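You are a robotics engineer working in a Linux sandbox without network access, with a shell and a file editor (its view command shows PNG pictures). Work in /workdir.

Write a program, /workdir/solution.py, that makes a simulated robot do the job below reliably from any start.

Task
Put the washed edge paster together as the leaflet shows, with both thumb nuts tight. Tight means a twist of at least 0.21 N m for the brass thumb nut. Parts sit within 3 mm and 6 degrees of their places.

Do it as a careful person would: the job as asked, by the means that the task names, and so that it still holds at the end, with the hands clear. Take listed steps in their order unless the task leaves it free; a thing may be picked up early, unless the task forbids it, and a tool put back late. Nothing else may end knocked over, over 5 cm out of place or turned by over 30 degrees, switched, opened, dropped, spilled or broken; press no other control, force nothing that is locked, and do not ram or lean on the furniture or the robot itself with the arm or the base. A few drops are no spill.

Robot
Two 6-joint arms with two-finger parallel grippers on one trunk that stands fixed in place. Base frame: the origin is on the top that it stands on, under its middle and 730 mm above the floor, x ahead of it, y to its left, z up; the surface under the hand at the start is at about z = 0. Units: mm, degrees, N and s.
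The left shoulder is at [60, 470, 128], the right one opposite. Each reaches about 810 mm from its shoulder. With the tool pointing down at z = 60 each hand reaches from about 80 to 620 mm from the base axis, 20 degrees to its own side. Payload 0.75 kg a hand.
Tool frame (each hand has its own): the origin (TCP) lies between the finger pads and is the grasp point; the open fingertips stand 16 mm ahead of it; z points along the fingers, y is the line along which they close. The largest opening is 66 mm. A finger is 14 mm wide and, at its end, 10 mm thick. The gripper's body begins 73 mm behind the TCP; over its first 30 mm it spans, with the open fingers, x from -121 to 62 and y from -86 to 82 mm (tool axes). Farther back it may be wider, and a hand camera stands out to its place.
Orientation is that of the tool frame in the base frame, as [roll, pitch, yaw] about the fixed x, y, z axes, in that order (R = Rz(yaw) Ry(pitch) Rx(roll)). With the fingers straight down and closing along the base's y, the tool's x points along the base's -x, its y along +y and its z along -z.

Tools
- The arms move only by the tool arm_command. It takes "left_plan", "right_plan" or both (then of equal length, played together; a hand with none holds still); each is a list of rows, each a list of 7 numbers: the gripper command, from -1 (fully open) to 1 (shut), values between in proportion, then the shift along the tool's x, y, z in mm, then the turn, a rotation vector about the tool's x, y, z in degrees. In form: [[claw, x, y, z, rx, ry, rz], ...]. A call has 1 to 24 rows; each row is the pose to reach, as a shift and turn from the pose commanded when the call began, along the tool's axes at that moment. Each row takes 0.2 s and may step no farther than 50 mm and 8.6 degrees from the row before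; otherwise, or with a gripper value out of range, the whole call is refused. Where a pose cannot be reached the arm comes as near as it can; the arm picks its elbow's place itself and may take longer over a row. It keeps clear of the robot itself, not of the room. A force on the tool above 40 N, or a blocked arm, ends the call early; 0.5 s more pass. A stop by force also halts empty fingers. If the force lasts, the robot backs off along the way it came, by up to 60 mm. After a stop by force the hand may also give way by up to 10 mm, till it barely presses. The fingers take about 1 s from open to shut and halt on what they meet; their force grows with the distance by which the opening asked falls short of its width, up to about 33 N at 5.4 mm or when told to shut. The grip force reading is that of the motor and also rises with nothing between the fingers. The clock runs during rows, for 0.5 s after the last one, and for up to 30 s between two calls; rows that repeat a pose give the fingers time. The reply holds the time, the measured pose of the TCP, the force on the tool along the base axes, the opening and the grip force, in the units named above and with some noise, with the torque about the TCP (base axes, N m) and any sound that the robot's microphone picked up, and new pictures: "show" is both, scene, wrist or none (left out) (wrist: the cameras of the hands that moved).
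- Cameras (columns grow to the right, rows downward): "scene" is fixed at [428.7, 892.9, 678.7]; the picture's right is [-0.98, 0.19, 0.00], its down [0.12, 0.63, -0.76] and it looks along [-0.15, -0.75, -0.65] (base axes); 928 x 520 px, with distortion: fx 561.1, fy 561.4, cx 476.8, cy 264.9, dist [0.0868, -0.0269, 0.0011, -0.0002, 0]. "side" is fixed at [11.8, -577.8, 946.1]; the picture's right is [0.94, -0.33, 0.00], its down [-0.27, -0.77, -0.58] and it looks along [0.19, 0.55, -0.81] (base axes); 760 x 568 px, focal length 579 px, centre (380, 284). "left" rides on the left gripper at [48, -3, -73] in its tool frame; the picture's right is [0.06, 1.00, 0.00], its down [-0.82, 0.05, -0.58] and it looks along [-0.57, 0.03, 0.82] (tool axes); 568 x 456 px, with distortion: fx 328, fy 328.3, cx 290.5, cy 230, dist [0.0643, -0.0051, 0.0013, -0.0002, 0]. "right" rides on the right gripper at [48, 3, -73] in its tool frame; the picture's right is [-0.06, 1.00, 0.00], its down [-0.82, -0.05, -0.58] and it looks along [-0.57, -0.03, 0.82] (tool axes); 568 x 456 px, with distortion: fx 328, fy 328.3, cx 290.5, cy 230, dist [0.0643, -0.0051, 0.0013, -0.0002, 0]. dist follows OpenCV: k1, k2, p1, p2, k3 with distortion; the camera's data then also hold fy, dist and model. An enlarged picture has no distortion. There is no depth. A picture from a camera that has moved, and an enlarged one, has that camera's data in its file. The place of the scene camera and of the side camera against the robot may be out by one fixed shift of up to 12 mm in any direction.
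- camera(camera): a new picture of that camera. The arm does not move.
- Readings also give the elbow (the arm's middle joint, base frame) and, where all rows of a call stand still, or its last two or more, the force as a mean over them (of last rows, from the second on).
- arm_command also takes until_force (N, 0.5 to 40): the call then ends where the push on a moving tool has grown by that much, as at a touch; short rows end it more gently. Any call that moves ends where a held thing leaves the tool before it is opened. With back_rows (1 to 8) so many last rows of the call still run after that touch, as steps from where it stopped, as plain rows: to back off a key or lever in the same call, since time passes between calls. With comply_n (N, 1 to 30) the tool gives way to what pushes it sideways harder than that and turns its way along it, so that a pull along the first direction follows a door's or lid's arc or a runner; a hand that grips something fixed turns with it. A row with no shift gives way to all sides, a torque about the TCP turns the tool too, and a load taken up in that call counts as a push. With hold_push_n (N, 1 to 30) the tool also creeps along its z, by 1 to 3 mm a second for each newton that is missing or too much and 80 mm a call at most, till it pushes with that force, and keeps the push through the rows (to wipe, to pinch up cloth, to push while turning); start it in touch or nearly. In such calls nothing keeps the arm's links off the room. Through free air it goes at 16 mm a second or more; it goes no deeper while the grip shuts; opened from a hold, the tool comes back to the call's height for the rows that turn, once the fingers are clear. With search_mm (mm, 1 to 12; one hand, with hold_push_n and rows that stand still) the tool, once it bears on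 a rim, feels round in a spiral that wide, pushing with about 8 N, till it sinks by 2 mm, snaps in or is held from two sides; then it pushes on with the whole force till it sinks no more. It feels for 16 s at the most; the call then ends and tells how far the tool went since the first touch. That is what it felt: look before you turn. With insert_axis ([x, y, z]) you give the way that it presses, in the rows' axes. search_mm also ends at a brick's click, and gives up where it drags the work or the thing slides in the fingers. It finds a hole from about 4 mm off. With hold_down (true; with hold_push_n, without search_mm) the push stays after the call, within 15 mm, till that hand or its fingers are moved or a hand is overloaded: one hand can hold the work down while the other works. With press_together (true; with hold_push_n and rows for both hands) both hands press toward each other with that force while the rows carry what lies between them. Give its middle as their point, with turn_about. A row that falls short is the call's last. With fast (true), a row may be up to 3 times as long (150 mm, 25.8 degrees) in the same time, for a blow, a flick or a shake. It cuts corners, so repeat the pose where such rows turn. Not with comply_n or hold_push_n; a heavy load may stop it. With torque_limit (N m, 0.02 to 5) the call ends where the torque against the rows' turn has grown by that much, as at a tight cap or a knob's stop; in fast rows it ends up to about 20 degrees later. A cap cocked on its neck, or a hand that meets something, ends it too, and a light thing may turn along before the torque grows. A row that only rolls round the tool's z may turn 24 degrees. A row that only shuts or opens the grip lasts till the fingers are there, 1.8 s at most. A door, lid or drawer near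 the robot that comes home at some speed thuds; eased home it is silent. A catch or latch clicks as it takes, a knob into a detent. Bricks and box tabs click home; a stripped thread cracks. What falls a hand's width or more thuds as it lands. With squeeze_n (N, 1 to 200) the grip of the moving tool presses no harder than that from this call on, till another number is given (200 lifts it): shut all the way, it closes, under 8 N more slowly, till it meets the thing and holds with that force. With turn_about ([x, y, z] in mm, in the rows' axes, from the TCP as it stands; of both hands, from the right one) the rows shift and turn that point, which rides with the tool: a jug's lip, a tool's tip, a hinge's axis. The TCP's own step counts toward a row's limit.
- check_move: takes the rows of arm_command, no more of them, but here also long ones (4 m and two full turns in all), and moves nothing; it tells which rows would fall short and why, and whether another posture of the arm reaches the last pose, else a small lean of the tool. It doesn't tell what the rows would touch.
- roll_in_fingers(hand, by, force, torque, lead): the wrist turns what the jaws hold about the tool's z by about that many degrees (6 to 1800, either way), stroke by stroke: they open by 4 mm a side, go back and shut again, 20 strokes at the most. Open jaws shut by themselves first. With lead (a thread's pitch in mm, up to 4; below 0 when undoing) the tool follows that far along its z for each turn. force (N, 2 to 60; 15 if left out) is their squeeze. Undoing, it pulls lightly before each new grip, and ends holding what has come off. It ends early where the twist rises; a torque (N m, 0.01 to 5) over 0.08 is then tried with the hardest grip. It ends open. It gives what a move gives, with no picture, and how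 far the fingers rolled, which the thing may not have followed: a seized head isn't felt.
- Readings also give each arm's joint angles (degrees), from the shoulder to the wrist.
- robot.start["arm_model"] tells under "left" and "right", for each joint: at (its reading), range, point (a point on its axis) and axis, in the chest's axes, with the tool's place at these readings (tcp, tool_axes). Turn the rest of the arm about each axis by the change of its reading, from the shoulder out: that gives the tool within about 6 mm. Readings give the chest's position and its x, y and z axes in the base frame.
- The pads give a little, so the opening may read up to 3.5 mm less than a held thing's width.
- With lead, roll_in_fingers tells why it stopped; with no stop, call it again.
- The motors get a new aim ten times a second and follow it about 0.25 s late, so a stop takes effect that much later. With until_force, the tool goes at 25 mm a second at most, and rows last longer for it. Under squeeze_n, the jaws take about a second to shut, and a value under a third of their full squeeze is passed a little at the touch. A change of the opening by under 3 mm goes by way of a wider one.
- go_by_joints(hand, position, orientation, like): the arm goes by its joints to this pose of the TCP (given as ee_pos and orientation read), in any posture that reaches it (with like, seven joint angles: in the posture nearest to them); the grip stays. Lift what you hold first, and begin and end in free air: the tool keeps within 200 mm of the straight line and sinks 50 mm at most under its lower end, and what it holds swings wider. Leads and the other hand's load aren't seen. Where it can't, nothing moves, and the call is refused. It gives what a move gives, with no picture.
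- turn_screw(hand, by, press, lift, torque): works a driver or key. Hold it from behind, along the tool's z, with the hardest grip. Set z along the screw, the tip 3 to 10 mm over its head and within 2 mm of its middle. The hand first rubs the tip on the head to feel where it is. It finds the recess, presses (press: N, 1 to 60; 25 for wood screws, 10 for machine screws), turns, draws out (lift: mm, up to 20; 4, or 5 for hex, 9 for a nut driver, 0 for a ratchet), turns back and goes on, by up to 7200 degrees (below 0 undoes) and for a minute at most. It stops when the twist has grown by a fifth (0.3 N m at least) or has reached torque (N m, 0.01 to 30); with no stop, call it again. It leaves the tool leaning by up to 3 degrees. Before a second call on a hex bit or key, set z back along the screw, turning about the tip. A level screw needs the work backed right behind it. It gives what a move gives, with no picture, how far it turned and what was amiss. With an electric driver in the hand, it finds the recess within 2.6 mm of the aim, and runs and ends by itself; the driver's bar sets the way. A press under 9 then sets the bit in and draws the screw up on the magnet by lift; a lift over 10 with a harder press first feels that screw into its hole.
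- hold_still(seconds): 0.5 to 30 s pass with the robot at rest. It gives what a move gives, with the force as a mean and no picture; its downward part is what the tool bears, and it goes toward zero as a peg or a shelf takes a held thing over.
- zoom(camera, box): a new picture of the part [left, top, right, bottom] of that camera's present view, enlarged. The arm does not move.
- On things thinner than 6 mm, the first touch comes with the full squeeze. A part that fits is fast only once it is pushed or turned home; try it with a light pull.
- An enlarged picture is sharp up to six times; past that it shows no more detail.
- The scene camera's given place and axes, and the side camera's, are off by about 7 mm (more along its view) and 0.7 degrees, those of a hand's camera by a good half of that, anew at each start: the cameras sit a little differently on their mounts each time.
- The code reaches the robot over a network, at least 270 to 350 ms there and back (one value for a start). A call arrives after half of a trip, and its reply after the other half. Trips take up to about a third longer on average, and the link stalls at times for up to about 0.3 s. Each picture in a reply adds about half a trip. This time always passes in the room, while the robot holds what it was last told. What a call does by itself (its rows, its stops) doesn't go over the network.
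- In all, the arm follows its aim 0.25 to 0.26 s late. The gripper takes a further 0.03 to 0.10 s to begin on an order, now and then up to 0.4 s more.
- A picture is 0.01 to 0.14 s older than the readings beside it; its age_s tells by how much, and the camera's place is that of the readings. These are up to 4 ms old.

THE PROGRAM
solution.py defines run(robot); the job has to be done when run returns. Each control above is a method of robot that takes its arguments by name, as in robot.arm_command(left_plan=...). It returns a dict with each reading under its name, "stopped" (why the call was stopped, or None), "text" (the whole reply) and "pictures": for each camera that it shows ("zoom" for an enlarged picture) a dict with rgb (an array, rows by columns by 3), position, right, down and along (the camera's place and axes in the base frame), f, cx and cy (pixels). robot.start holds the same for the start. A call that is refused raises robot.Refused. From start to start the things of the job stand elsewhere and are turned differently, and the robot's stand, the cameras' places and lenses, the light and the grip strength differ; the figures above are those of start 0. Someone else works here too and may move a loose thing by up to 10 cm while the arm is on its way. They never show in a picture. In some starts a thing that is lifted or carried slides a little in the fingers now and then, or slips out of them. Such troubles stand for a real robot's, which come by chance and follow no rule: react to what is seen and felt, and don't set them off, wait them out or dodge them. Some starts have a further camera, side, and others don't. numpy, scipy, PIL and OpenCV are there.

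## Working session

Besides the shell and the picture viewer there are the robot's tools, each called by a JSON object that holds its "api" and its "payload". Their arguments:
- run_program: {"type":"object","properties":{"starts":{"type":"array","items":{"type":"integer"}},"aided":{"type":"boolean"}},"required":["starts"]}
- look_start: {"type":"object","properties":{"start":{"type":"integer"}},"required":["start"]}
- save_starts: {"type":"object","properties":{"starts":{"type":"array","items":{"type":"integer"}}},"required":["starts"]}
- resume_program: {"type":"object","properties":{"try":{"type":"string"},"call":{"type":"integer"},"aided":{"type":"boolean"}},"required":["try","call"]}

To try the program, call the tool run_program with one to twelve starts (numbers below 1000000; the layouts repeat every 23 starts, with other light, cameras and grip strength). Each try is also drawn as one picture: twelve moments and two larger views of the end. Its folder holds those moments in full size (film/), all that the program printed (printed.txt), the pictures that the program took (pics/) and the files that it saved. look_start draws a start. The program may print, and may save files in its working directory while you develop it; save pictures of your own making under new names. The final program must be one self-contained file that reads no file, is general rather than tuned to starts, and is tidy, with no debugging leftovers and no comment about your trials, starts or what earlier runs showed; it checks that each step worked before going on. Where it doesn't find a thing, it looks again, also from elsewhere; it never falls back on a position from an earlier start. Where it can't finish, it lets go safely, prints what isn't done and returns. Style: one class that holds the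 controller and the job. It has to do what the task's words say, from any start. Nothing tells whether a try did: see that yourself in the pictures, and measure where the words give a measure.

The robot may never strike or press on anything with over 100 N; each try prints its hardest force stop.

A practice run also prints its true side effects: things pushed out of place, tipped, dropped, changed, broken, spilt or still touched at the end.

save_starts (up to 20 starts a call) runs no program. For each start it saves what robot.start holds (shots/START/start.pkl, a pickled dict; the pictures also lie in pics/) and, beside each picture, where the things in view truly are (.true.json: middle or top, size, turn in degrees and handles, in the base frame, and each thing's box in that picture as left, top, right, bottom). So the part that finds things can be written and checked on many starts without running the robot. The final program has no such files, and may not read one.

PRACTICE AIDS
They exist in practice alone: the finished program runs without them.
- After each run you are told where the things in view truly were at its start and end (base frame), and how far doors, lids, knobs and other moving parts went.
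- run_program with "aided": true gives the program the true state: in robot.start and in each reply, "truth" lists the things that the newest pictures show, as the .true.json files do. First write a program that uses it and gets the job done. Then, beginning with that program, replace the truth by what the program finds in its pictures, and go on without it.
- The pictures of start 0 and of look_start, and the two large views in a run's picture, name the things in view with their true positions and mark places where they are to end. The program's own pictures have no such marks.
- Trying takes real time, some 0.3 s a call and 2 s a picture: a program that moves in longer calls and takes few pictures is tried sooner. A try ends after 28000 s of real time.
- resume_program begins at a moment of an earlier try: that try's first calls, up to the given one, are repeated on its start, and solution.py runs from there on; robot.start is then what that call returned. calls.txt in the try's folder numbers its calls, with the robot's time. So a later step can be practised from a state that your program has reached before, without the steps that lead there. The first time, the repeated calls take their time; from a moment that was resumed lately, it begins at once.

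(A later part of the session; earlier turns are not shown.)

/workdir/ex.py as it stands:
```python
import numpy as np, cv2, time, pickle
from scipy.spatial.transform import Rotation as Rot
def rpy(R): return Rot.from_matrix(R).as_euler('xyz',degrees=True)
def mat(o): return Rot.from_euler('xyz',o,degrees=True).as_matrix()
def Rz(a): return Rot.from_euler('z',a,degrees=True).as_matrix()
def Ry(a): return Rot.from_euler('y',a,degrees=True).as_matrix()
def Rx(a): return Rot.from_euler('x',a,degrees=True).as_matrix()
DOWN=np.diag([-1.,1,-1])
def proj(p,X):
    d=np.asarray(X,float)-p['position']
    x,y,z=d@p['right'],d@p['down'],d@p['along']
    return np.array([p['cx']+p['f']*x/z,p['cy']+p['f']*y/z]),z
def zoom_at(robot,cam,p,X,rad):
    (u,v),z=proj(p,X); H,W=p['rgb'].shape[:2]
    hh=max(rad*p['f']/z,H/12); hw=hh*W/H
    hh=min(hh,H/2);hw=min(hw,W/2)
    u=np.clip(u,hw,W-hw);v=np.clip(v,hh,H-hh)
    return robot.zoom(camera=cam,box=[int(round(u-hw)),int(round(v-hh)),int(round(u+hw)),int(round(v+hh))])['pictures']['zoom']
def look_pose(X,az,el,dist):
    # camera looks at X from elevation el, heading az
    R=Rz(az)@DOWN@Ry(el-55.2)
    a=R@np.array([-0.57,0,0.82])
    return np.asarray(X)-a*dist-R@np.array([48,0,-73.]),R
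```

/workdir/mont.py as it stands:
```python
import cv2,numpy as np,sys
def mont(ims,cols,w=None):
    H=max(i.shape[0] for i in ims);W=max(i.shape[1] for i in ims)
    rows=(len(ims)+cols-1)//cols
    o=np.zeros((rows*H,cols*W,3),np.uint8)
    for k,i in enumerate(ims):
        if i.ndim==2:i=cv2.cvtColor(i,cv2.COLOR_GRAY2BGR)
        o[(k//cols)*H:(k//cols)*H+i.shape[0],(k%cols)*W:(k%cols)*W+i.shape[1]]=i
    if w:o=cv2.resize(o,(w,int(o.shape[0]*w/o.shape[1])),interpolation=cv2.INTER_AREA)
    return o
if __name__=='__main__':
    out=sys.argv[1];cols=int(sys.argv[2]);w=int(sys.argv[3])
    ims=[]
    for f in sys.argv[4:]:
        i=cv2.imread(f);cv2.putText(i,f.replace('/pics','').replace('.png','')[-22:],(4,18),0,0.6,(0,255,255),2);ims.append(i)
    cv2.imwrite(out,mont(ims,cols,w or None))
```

View /workdir/v/a.jpg

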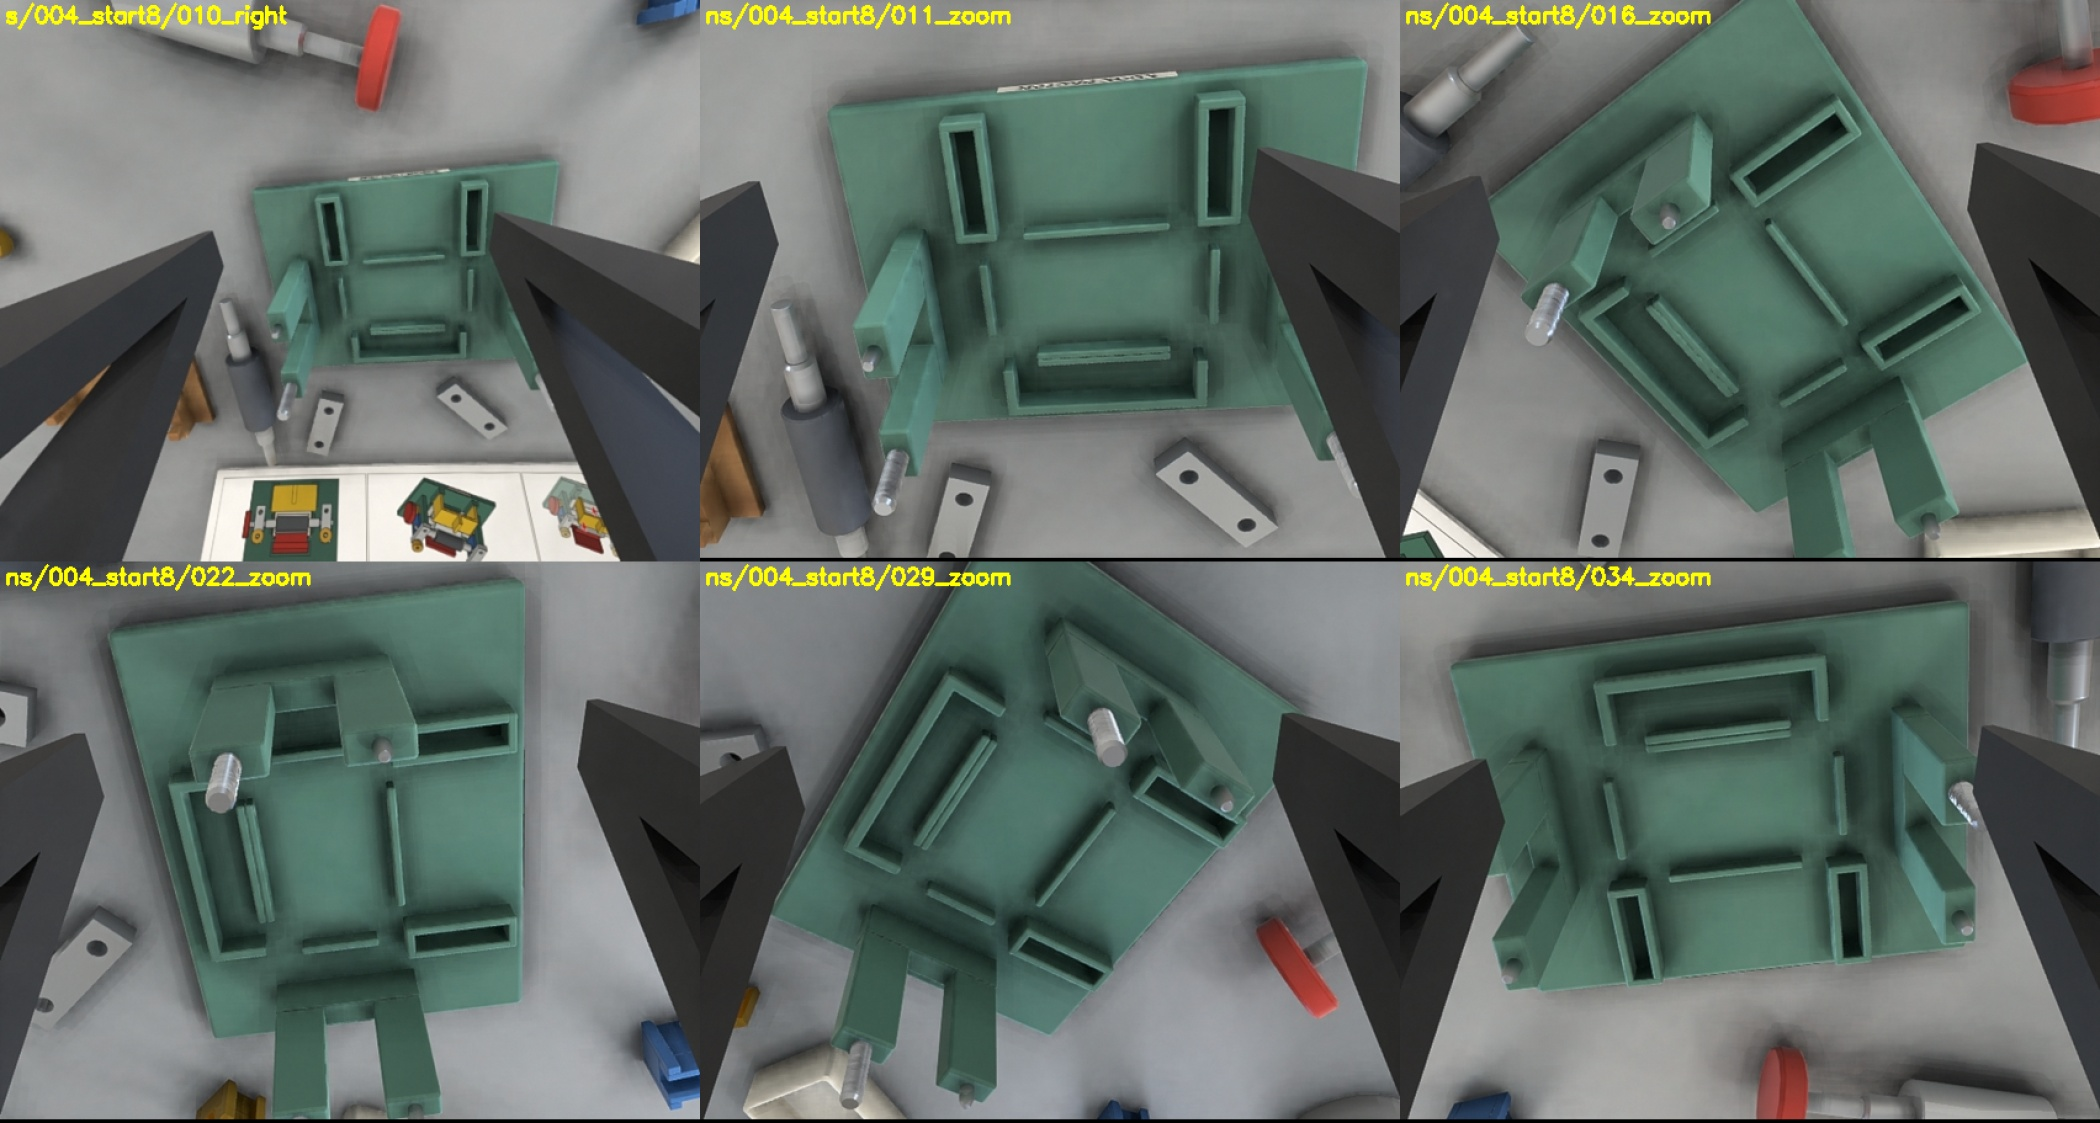

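View /workdir/v/b.jpg

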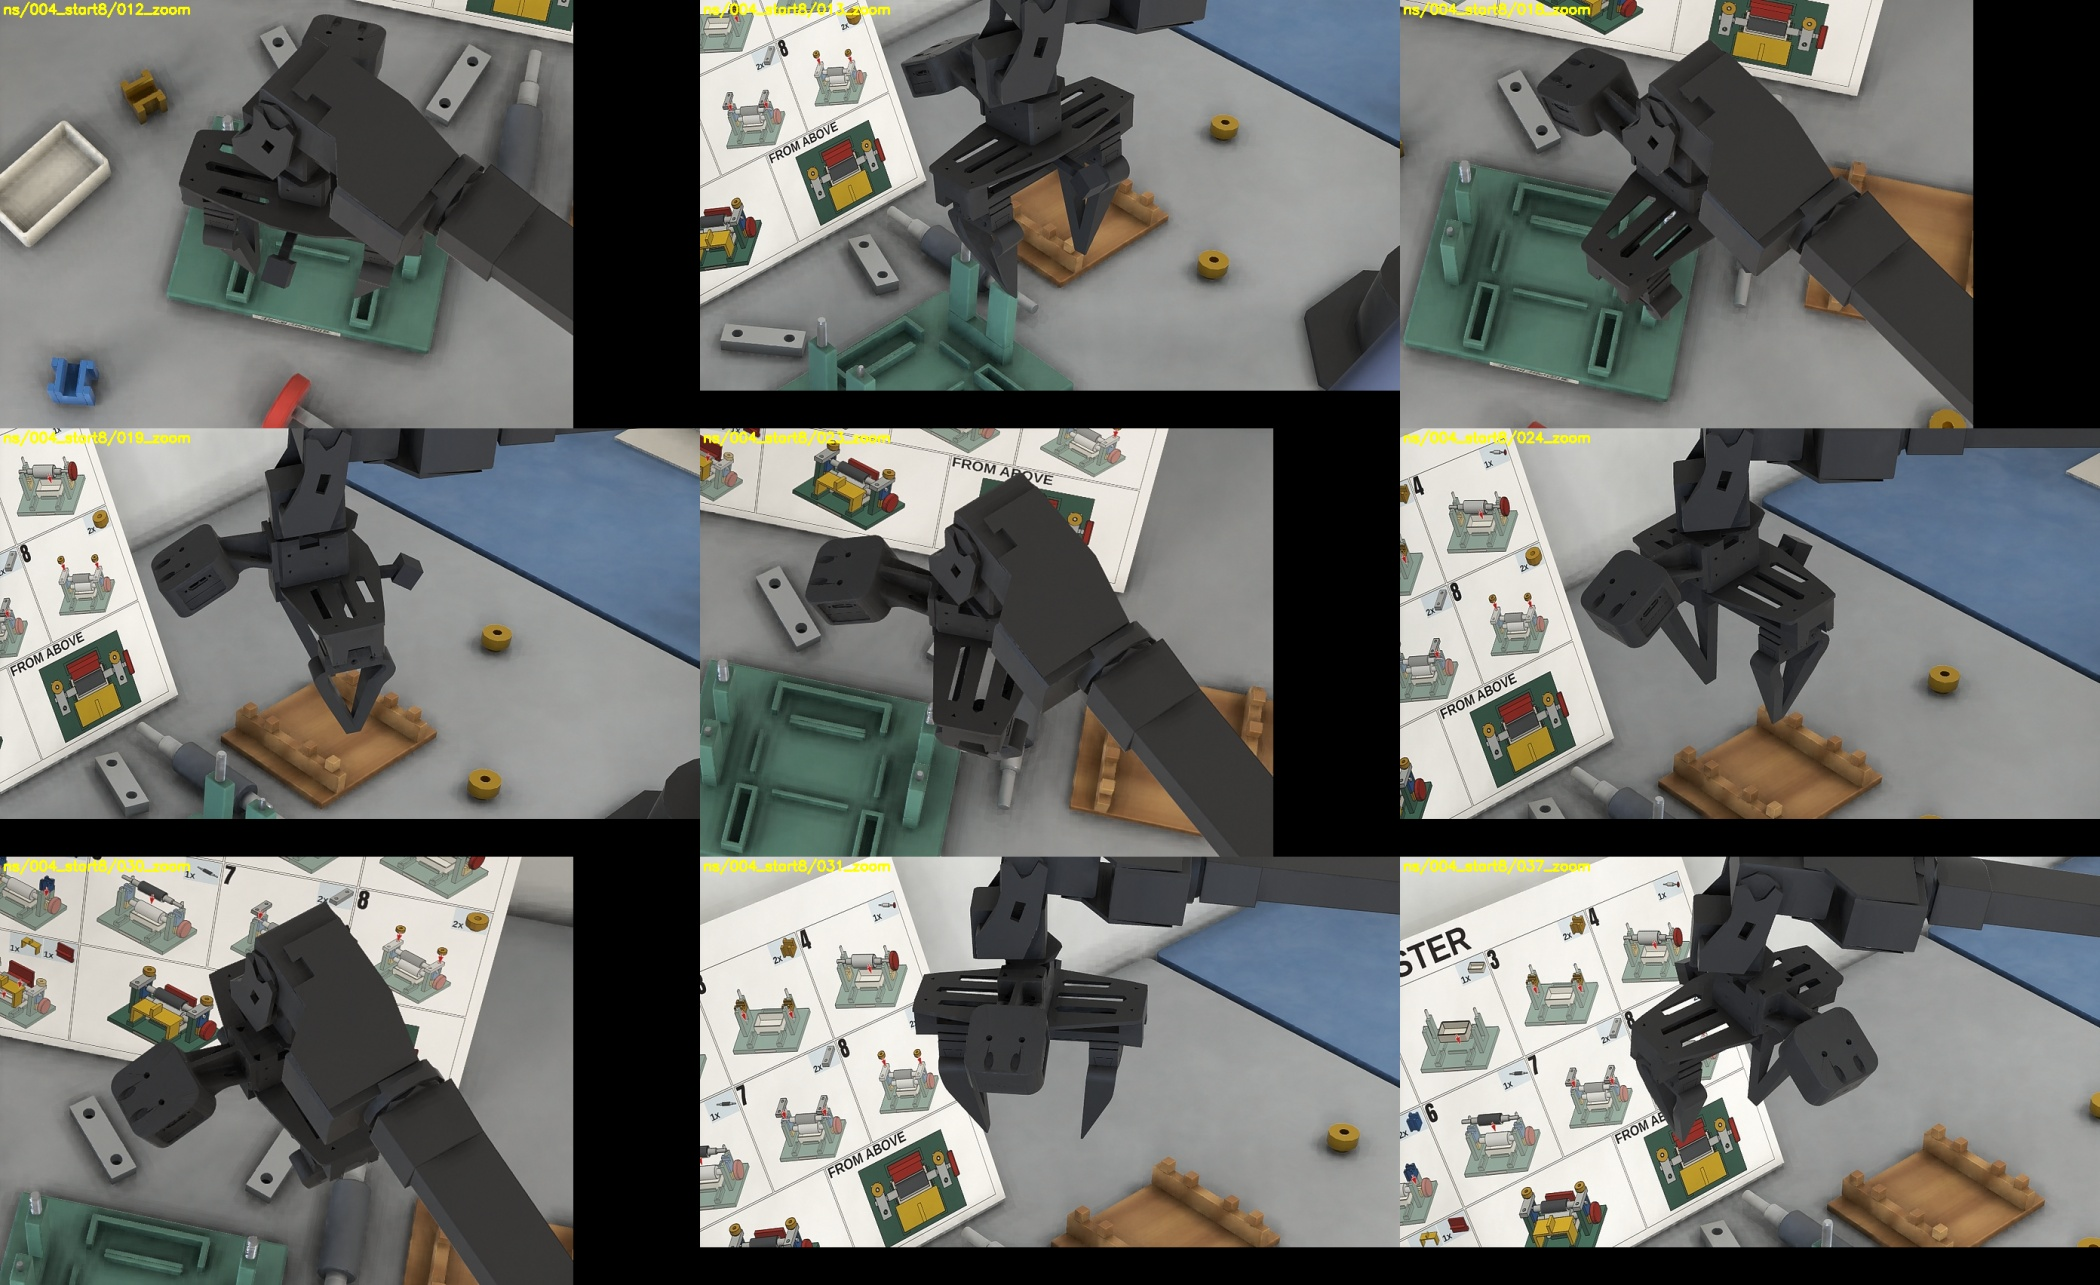

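```bash
cd /workdir; cat >> ex.py <<'E'
def goto(robot,hand,p,R,verbose=False):
    try:
        r=robot.go_by_joints(hand=hand,position=[float(x) for x in p],orientation=[float(x) for x in rpy(R)])
        if verbose: print(r['text'])
        return r
    except robot.Refused as e:
        print('refused',hand,np.round(p),np.round(rpy(R)),e);return None
E
cat > solution.py <<'E'
exec(open('/workdir/ex.py').read())
def run(robot):
    S=robot.start['pictures']
    L=[('left','trough',[294,238,13],60,[(-30,60,260),(-100,45,260)]),
       ('left','brass',[377,366,12],27,[(-53,55,190),(37,40,220),(-10,50,190)]),
       ('left','blue',[167,364,17],30,[(-3,55,190),(-93,40,220),(-45,50,190)]),
       ('left','wiper',[196,202,38],62,[(-109,40,290),(-19,45,290),(-60,55,280),(-160,55,280)]),
       ('left','table',[426,255,39],72,[(19,45,300),(-71,45,300),(-25,55,300)]),
       ('right','nut',[305,-253,9],20,[(40,55,170),(60,35,240)]),
       ('right','keeper',[200,-279,6],42,[(0,60,190),(88,55,190),(45,45,200)]),
       ('right','rubber',[188,-175,15],90,[(88,58,270),(50,50,300)]),
       ('right','steel',[394,-250,34],100,[(6,58,300),(50,50,320),(96,45,320)]),
       ]
    for hand,n,X,rad,views in L:
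        for az,el,d in views:
            p,R=look_pose(X,az,el,d)
            if goto(robot,hand,[p[0],p[1],max(p[2],190)],R) is None: continue
            if p[2]<190: goto(robot,hand,p,R)
            P=robot.camera(camera=hand)['pictures'][hand]
            z=zoom_at(robot,hand,P,X,rad+12)
            pickle.dump(z,open(f'{n}_{az}.pkl','wb'))
            if p[2]<190: goto(robot,hand,[p[0],p[1],max(p[2],190)],R)
        if n=='table': goto(robot,'left',[300,400,300],DOWN)
E
```

```text
(no output)
```

{"api": "run_program", "payload": {"starts": [1]}}

```text
start 1: the program ran to its end; ended at 129 s after 114 calls; force stops 0; side effects: none; picture: runs/005_start1/film.png
truly, at the start (base frame, mm): edge paster frame middle [258.0, 18.0, 59.0], turned -174.0 degrees; white paste trough middle [294.0, 238.0, 13.0], turned 25.0 degrees; brass bearing middle [377.0, 366.0, 12.0], turned 37.0 degrees; blue bearing middle [167.0, 364.0, 17.0], turned -93.0 degrees; keeper plate middle [425.0, -7.0, 6.0], turned 124.0 degrees; brass bearing middle [477.0, 65.0, 12.0], turned -82.0 degrees; blue bearing middle [404.0, 167.0, 17.0], turned 2.0 degrees; keeper plate middle [200.0, -279.0, 6.0], turned -2.0 degrees; steel paste roller middle [394.0, -250.0, 34.0], turned -84.0 degrees; grey rubber roller middle [188.0, -175.0, 15.0], turned 178.0 degrees; red paste wiper middle [196.0, 202.0, 38.0], turned -109.0 degrees; yellow feed table middle [426.0, 255.0, 39.0], turned 19.0 degrees; brass thumb nut middle [305.0, -253.0, 9.0], turned -25.0 degrees; brass thumb nut middle [218.0, -108.0, 9.0], turned -156.0 degrees; roller cradle middle [428.0, -236.0, 18.0], turned -84.0 degrees; leaflet middle [624.0, 6.0, 133.0], turned -90.0 degrees
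truly, at the end (base frame, mm): edge paster frame middle [258.0, 18.0, 59.0], turned -174.0 degrees; white paste trough middle [294.0, 238.0, 13.0], turned 25.0 degrees; brass bearing middle [377.0, 366.0, 12.0], turned 37.0 degrees; blue bearing middle [167.0, 364.0, 17.0], turned -93.0 degrees; keeper plate middle [425.0, -7.0, 6.0], turned 124.0 degrees; brass bearing middle [477.0, 65.0, 12.0], turned -82.0 degrees; blue bearing middle [404.0, 167.0, 17.0], turned 2.0 degrees; keeper plate middle [200.0, -279.0, 6.0], turned -2.0 degrees; steel paste roller middle [394.0, -250.0, 34.0], turned -84.0 degrees; grey rubber roller middle [188.0, -175.0, 15.0], turned 178.0 degrees; red paste wiper middle [196.0, 202.0, 38.0], turned -109.0 degrees; yellow feed table middle [426.0, 255.0, 39.0], turned 19.0 degrees; brass thumb nut middle [305.0, -253.0, 9.0], turned -25.0 degrees; brass thumb nut middle [218.0, -108.0, 9.0], turned -156.0 degrees; roller cradle middle [428.0, -236.0, 18.0], turned -84.0 degrees; letter a block middle [323.0, 586.0, 14.0], turned -90.0 degrees
refused left [106. 367. 100.] [-180.    0.  177.] it found no way there; nothing moved
refused left [172. 467. 100.] [-180.   15.   87.] it found no way there; nothing moved
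refused left [119. 412.  94.] [180.   5. 135.] it found no way there; nothing moved
```

```bash
cd /workdir; ls . runs/005_start1 | head -80; 
```

```text
.:
ex.py
lay.py
lay.txt
mont.py
pics
runs
shots
solution.py
start0
v

runs/005_start1:
blue_-3.pkl
blue_-45.pkl
blue_-93.pkl
brass_-10.pkl
brass_-53.pkl
brass_37.pkl
calls.txt
film
film.png
keeper_0.pkl
keeper_45.pkl
keeper_88.pkl
nut_40.pkl
nut_60.pkl
pics
printed.txt
rubber_50.pkl
rubber_88.pkl
solution.py
steel_50.pkl
steel_6.pkl
steel_96.pkl
table_-25.pkl
table_-71.pkl
table_19.pkl
trough_-100.pkl
trough_-30.pkl
wiper_-109.pkl
wiper_-160.pkl
wiper_-19.pkl
wiper_-60.pkl
```

```bash
cd /workdir; cat > pk.py <<'E'
import pickle,cv2,sys,numpy as np
from mont import mont
ims=[]
for f in sys.argv[4:]:
    z=pickle.load(open(f,'rb'));i=z['rgb'][:,:,::-1].copy();cv2.putText(i,f.split('/')[-1],(4,18),0,0.6,(0,255,255),2);ims.append(i)
cv2.imwrite(sys.argv[1],mont(ims,int(sys.argv[2]),int(sys.argv[3]) or None))
E
D=runs/005_start1; python3 pk.py v/a.jpg 3 0 $D/blue* $D/brass* $D/keeper*; python3 pk.py v/b.jpg 3 0 $D/wiper* $D/table* $D/trough*;python3 pk.py v/c.jpg 3 0 $D/nut* $D/rubber* $D/steel*
```

```text
(no output)
```

View /workdir/v/a.jpg

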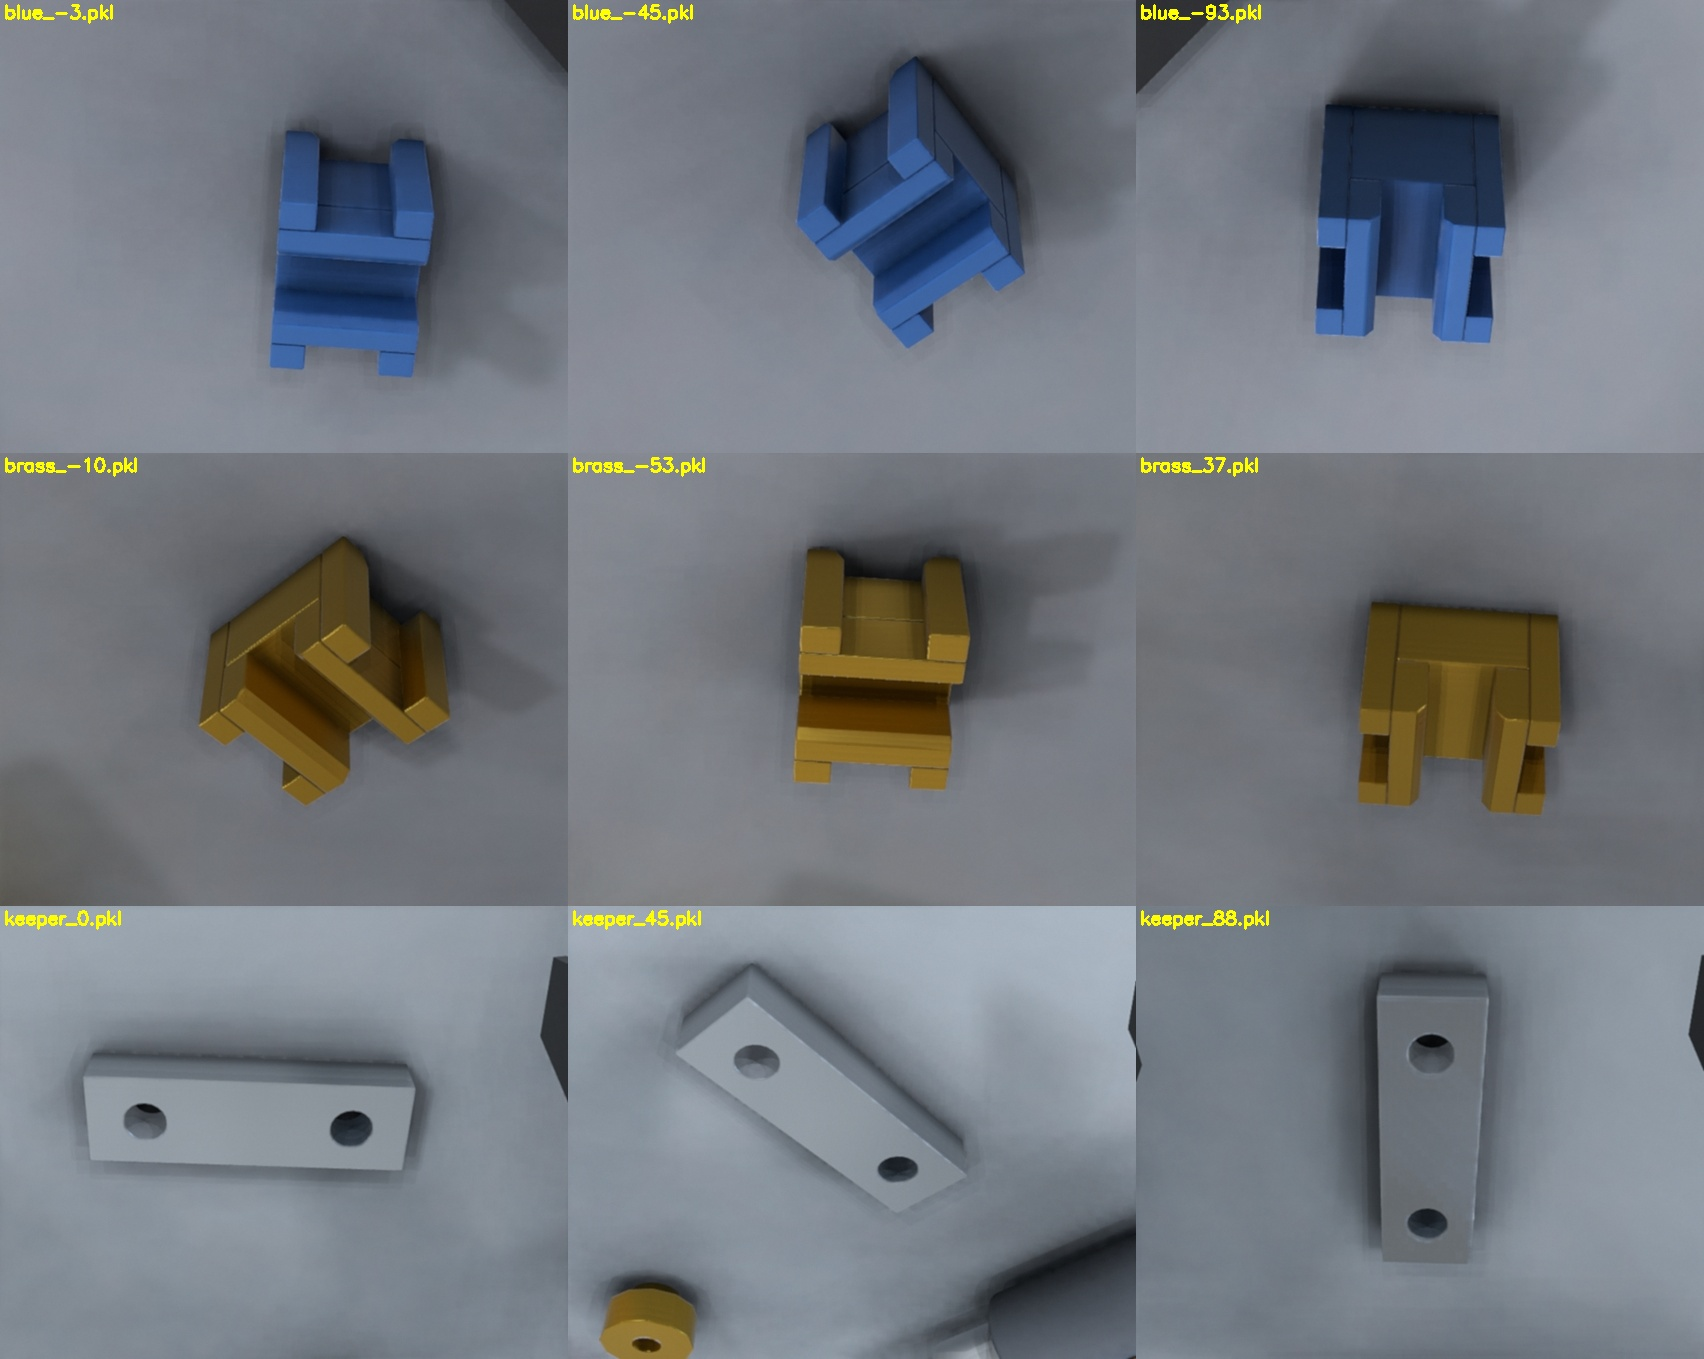

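View /workdir/v/b.jpg

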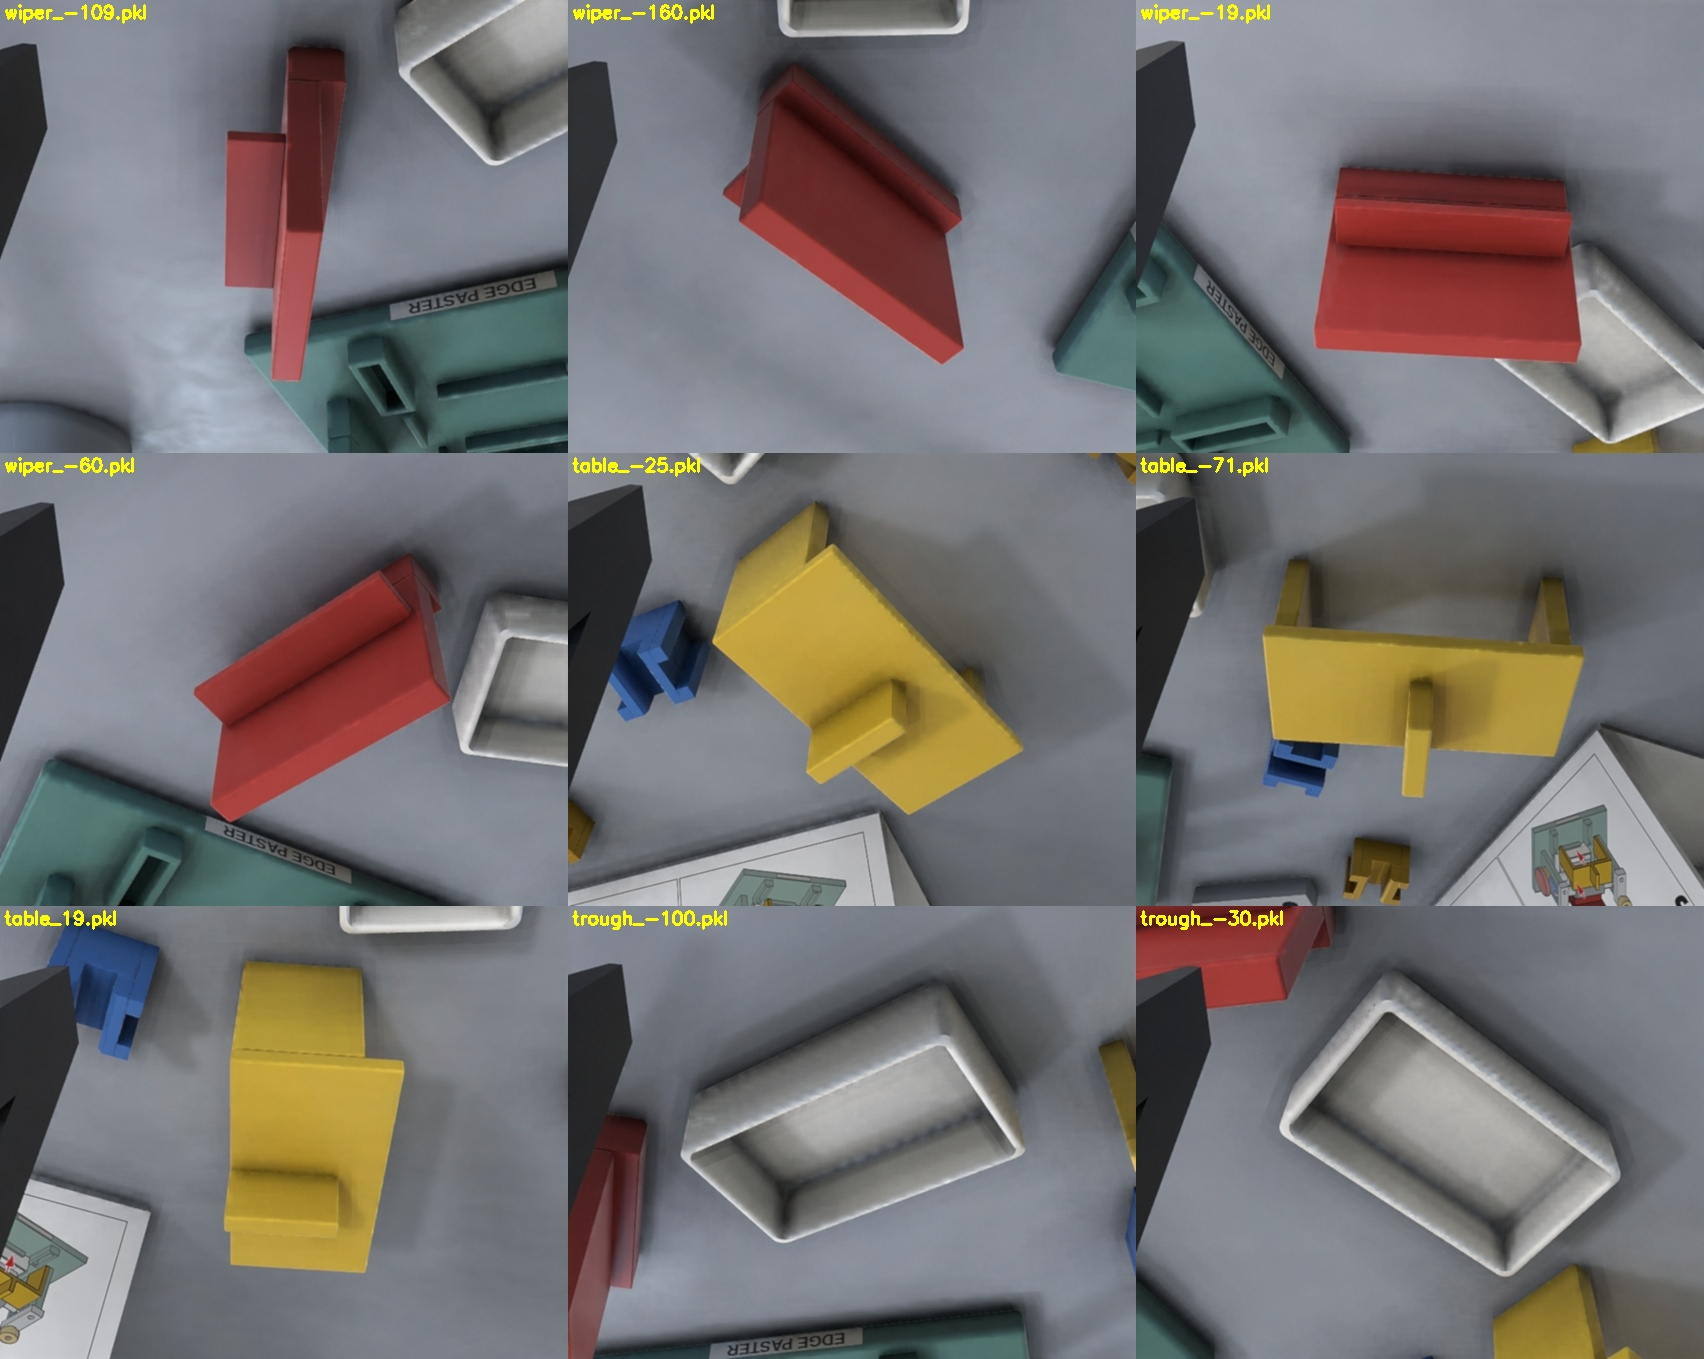

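View /workdir/v/c.jpg

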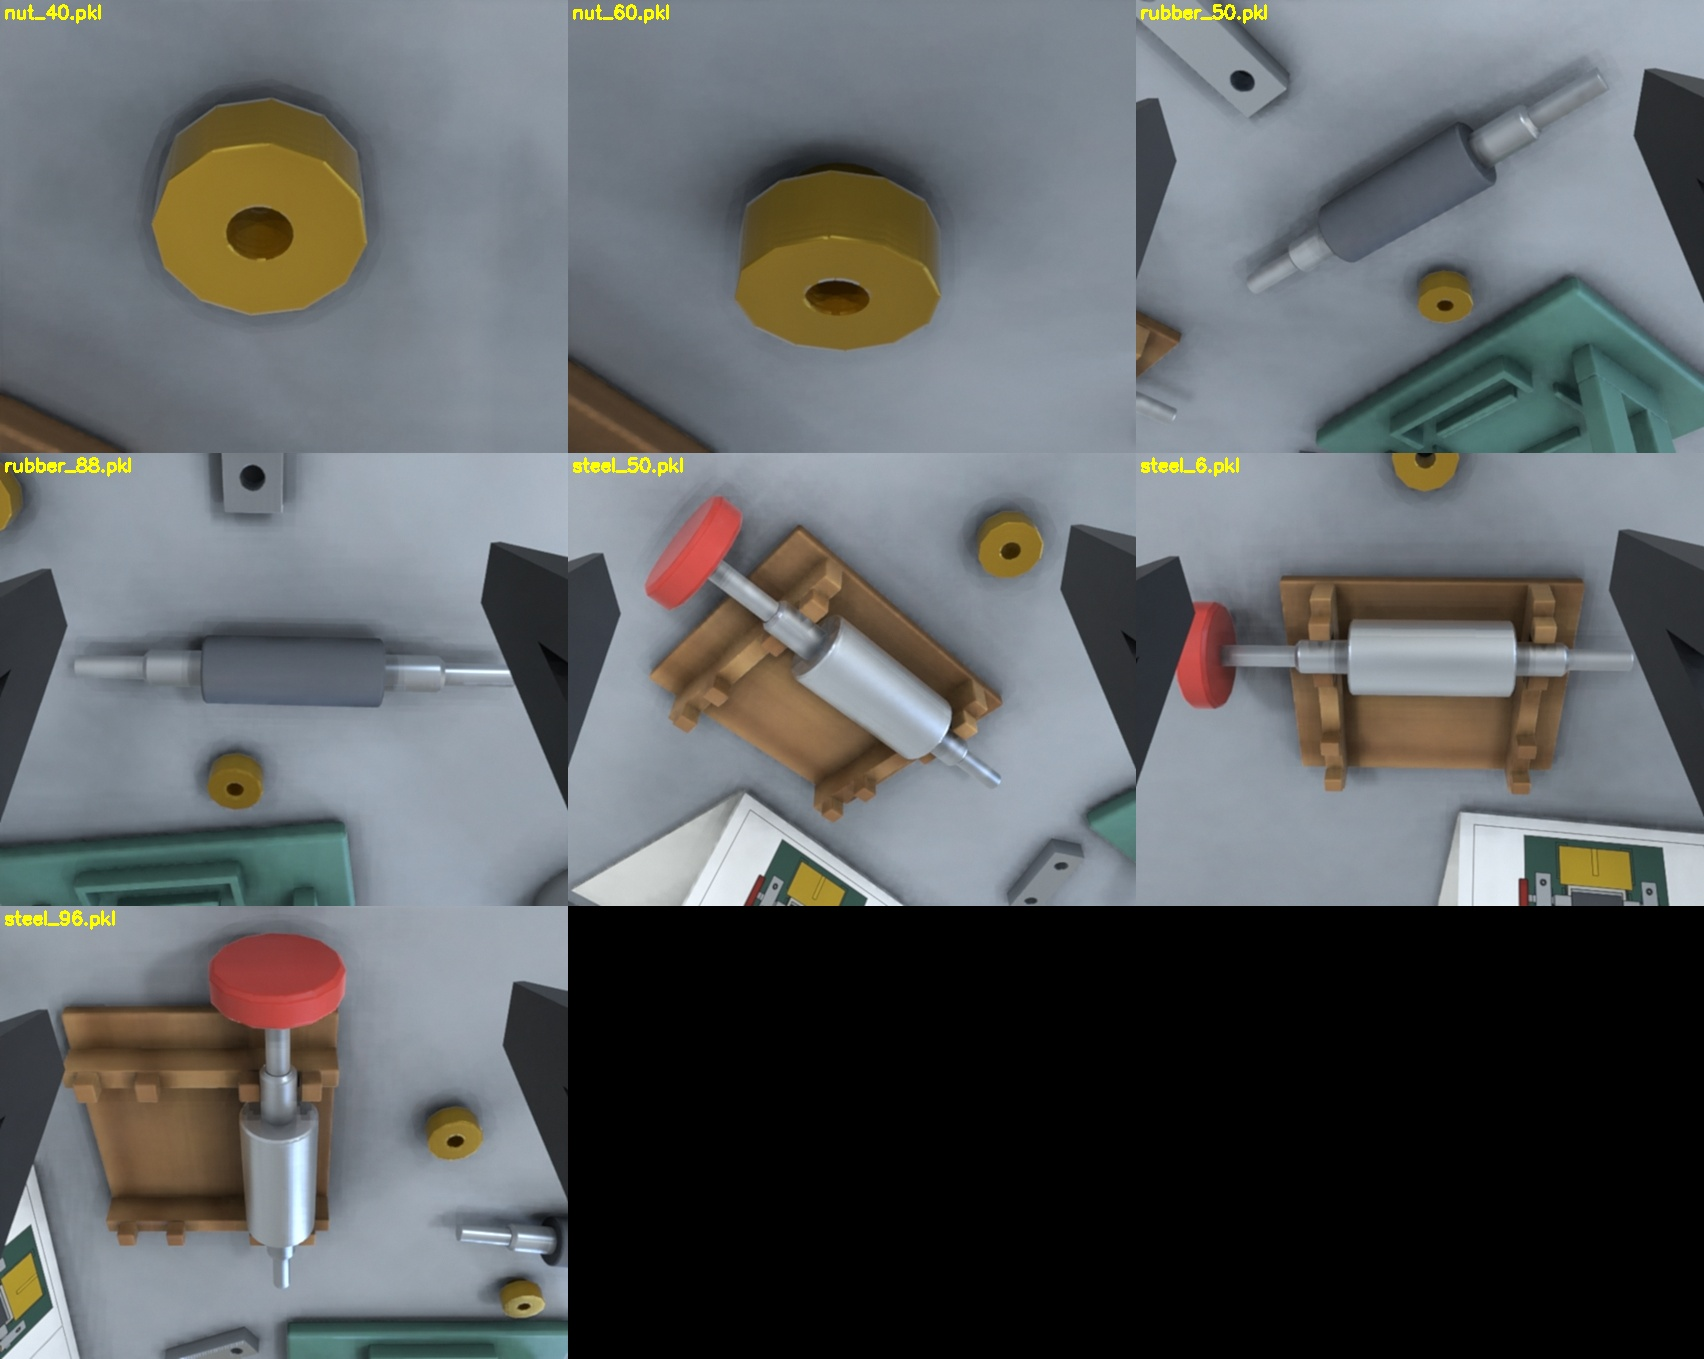

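```bash
cd /workdir; python3 - <<'E'
import cv2,numpy as np
a=cv2.imread('runs/003_start8/pics/010_zoom.png')[200:520,150:600]
a=cv2.resize(a,None,fx=3,fy=3,interpolation=cv2.INTER_CUBIC)
cv2.imwrite('v/a.png',a)
a=cv2.imread('runs/004_start8/pics/001_zoom.png')
cv2.imwrite('v/b.png',cv2.resize(a,None,fx=2,fy=2,interpolation=cv2.INTER_CUBIC))
E
```

```text
(no output)
```

View /workdir/v/a.png

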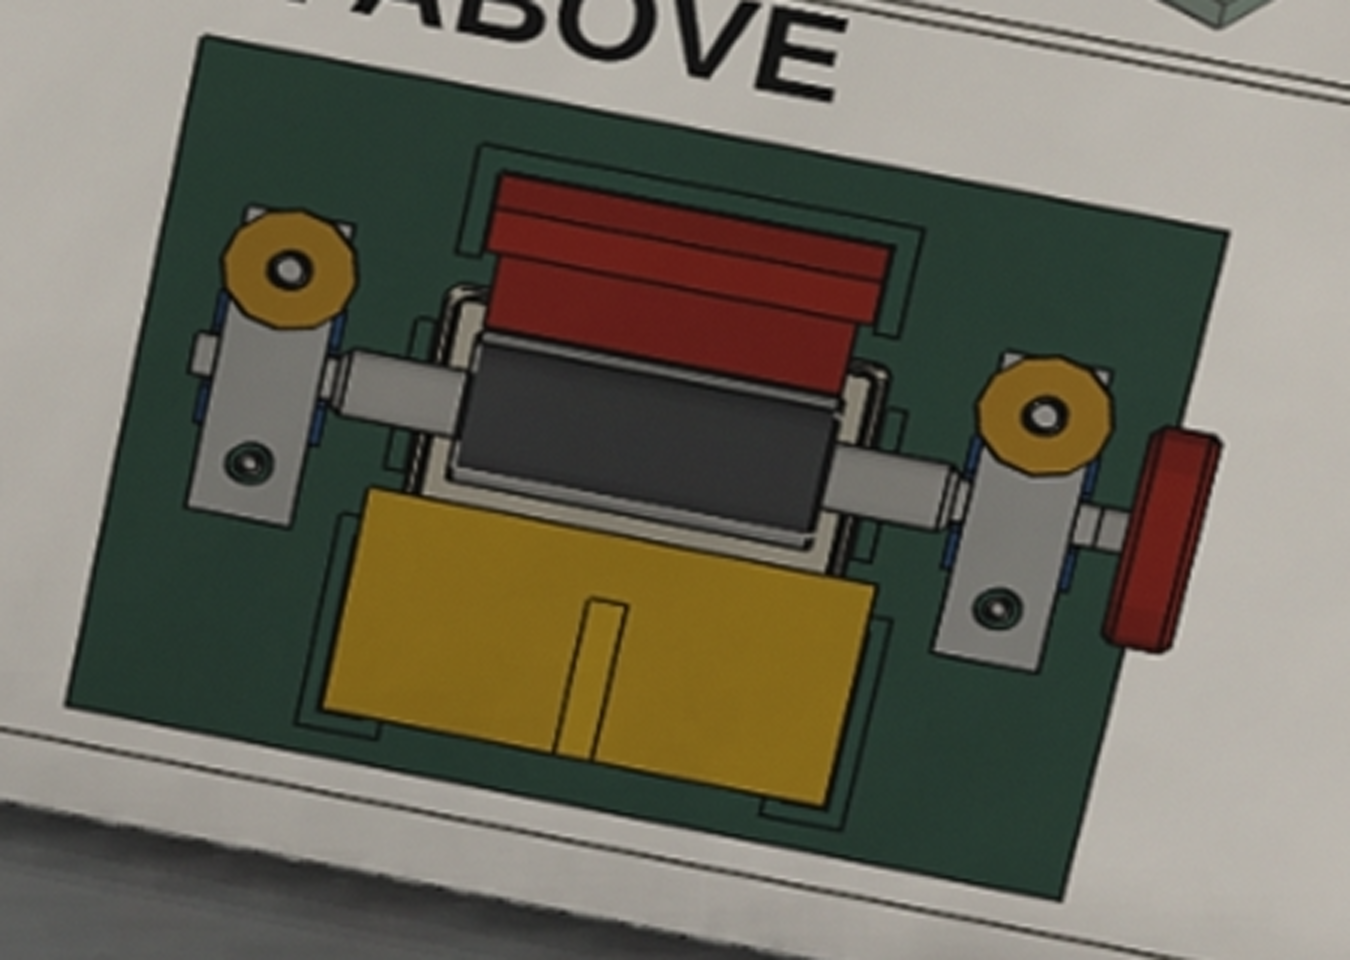

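View /workdir/v/b.png

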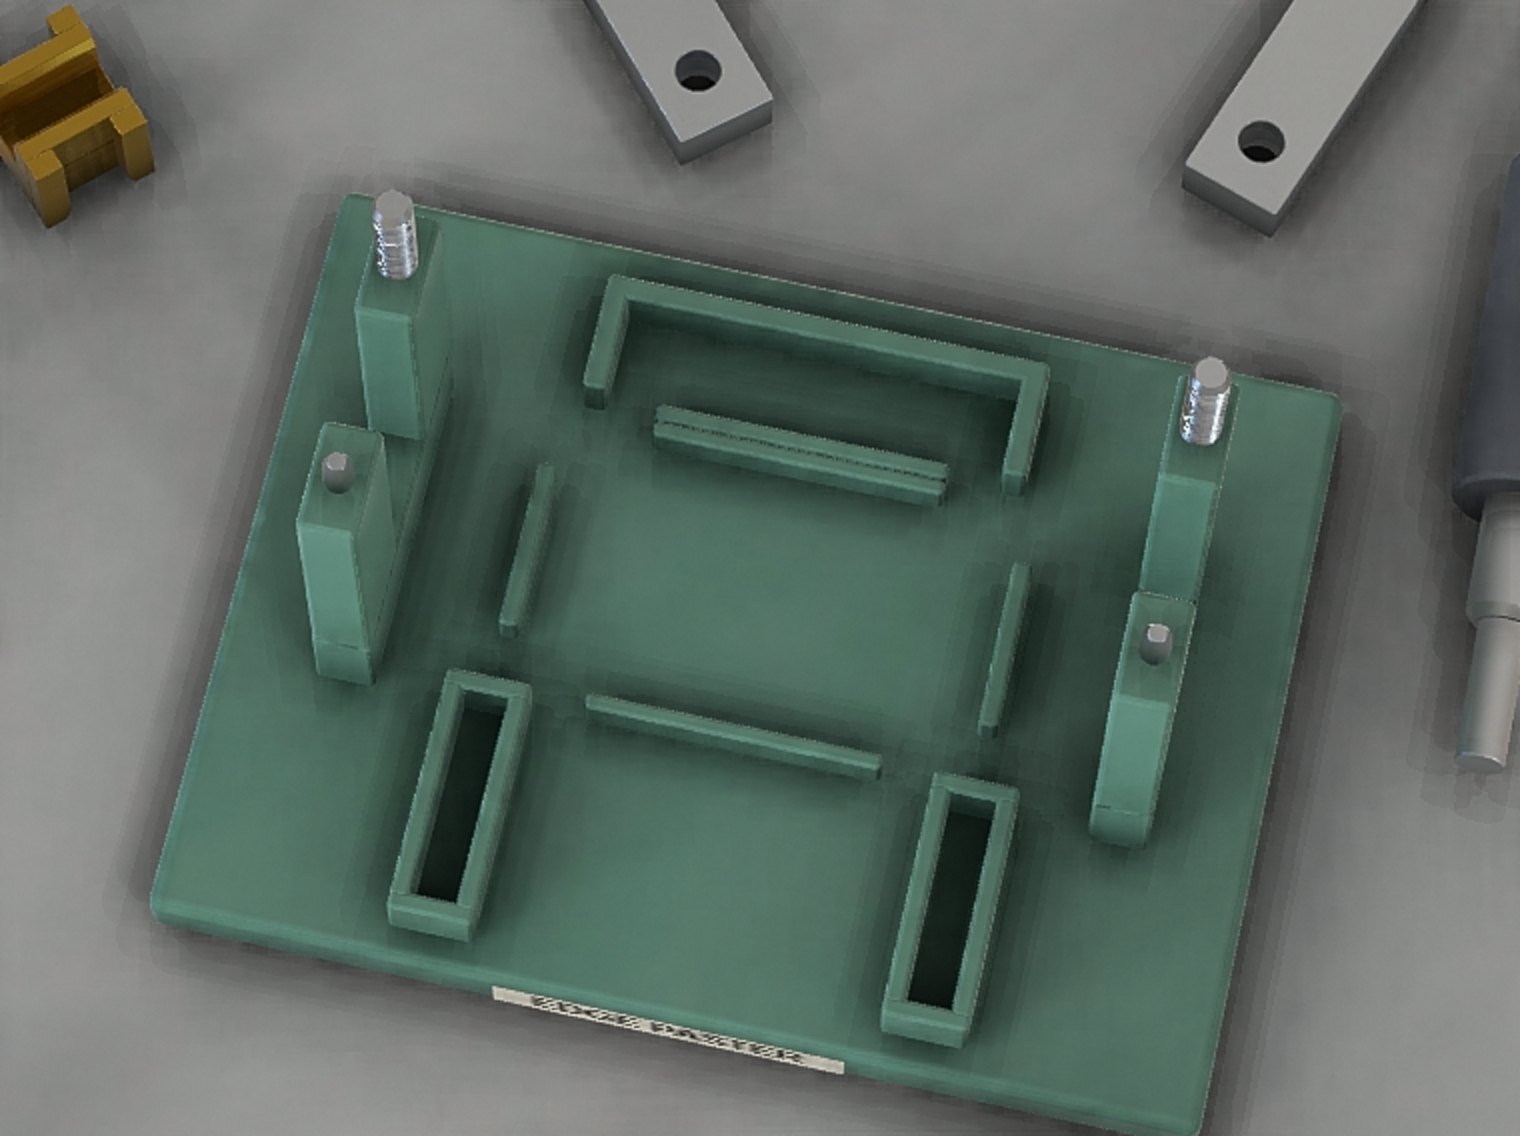

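```bash
cd /workdir; python3 - <<'E'
import cv2,numpy as np
a=cv2.imread('v/a.png')
src=np.float32([[203,35],[1229,232],[1062,901],[66,705]])
s=6
dst=np.float32([[-105,80],[105,80],[105,-80],[-105,-80]])*[s,-s]+[120*s,90*s]
H=cv2.getPerspectiveTransform(src,np.float32(dst))
o=cv2.warpPerspective(a,H,(245*s,180*s))
o=np.clip(o*1.5,0,255).astype(np.uint8)
for x in range(-120,121,10):
    cv2.line(o,((x+120)*s,0),((x+120)*s,12),(0,0,255),1);cv2.putText(o,str(x),((x+120)*s-10,26),0,0.4,(0,0,255),1)
    for y in range(-90,91,10): cv2.circle(o,((x+120)*s,(90-y)*s),1,(255,255,0),-1)
for y in range(-90,91,10):cv2.putText(o,str(y),(2,(90-y)*s+4),0,0.4,(0,0,255),1)
cv2.imwrite('v/c.png',o)
E
```

```text
(no output)
```

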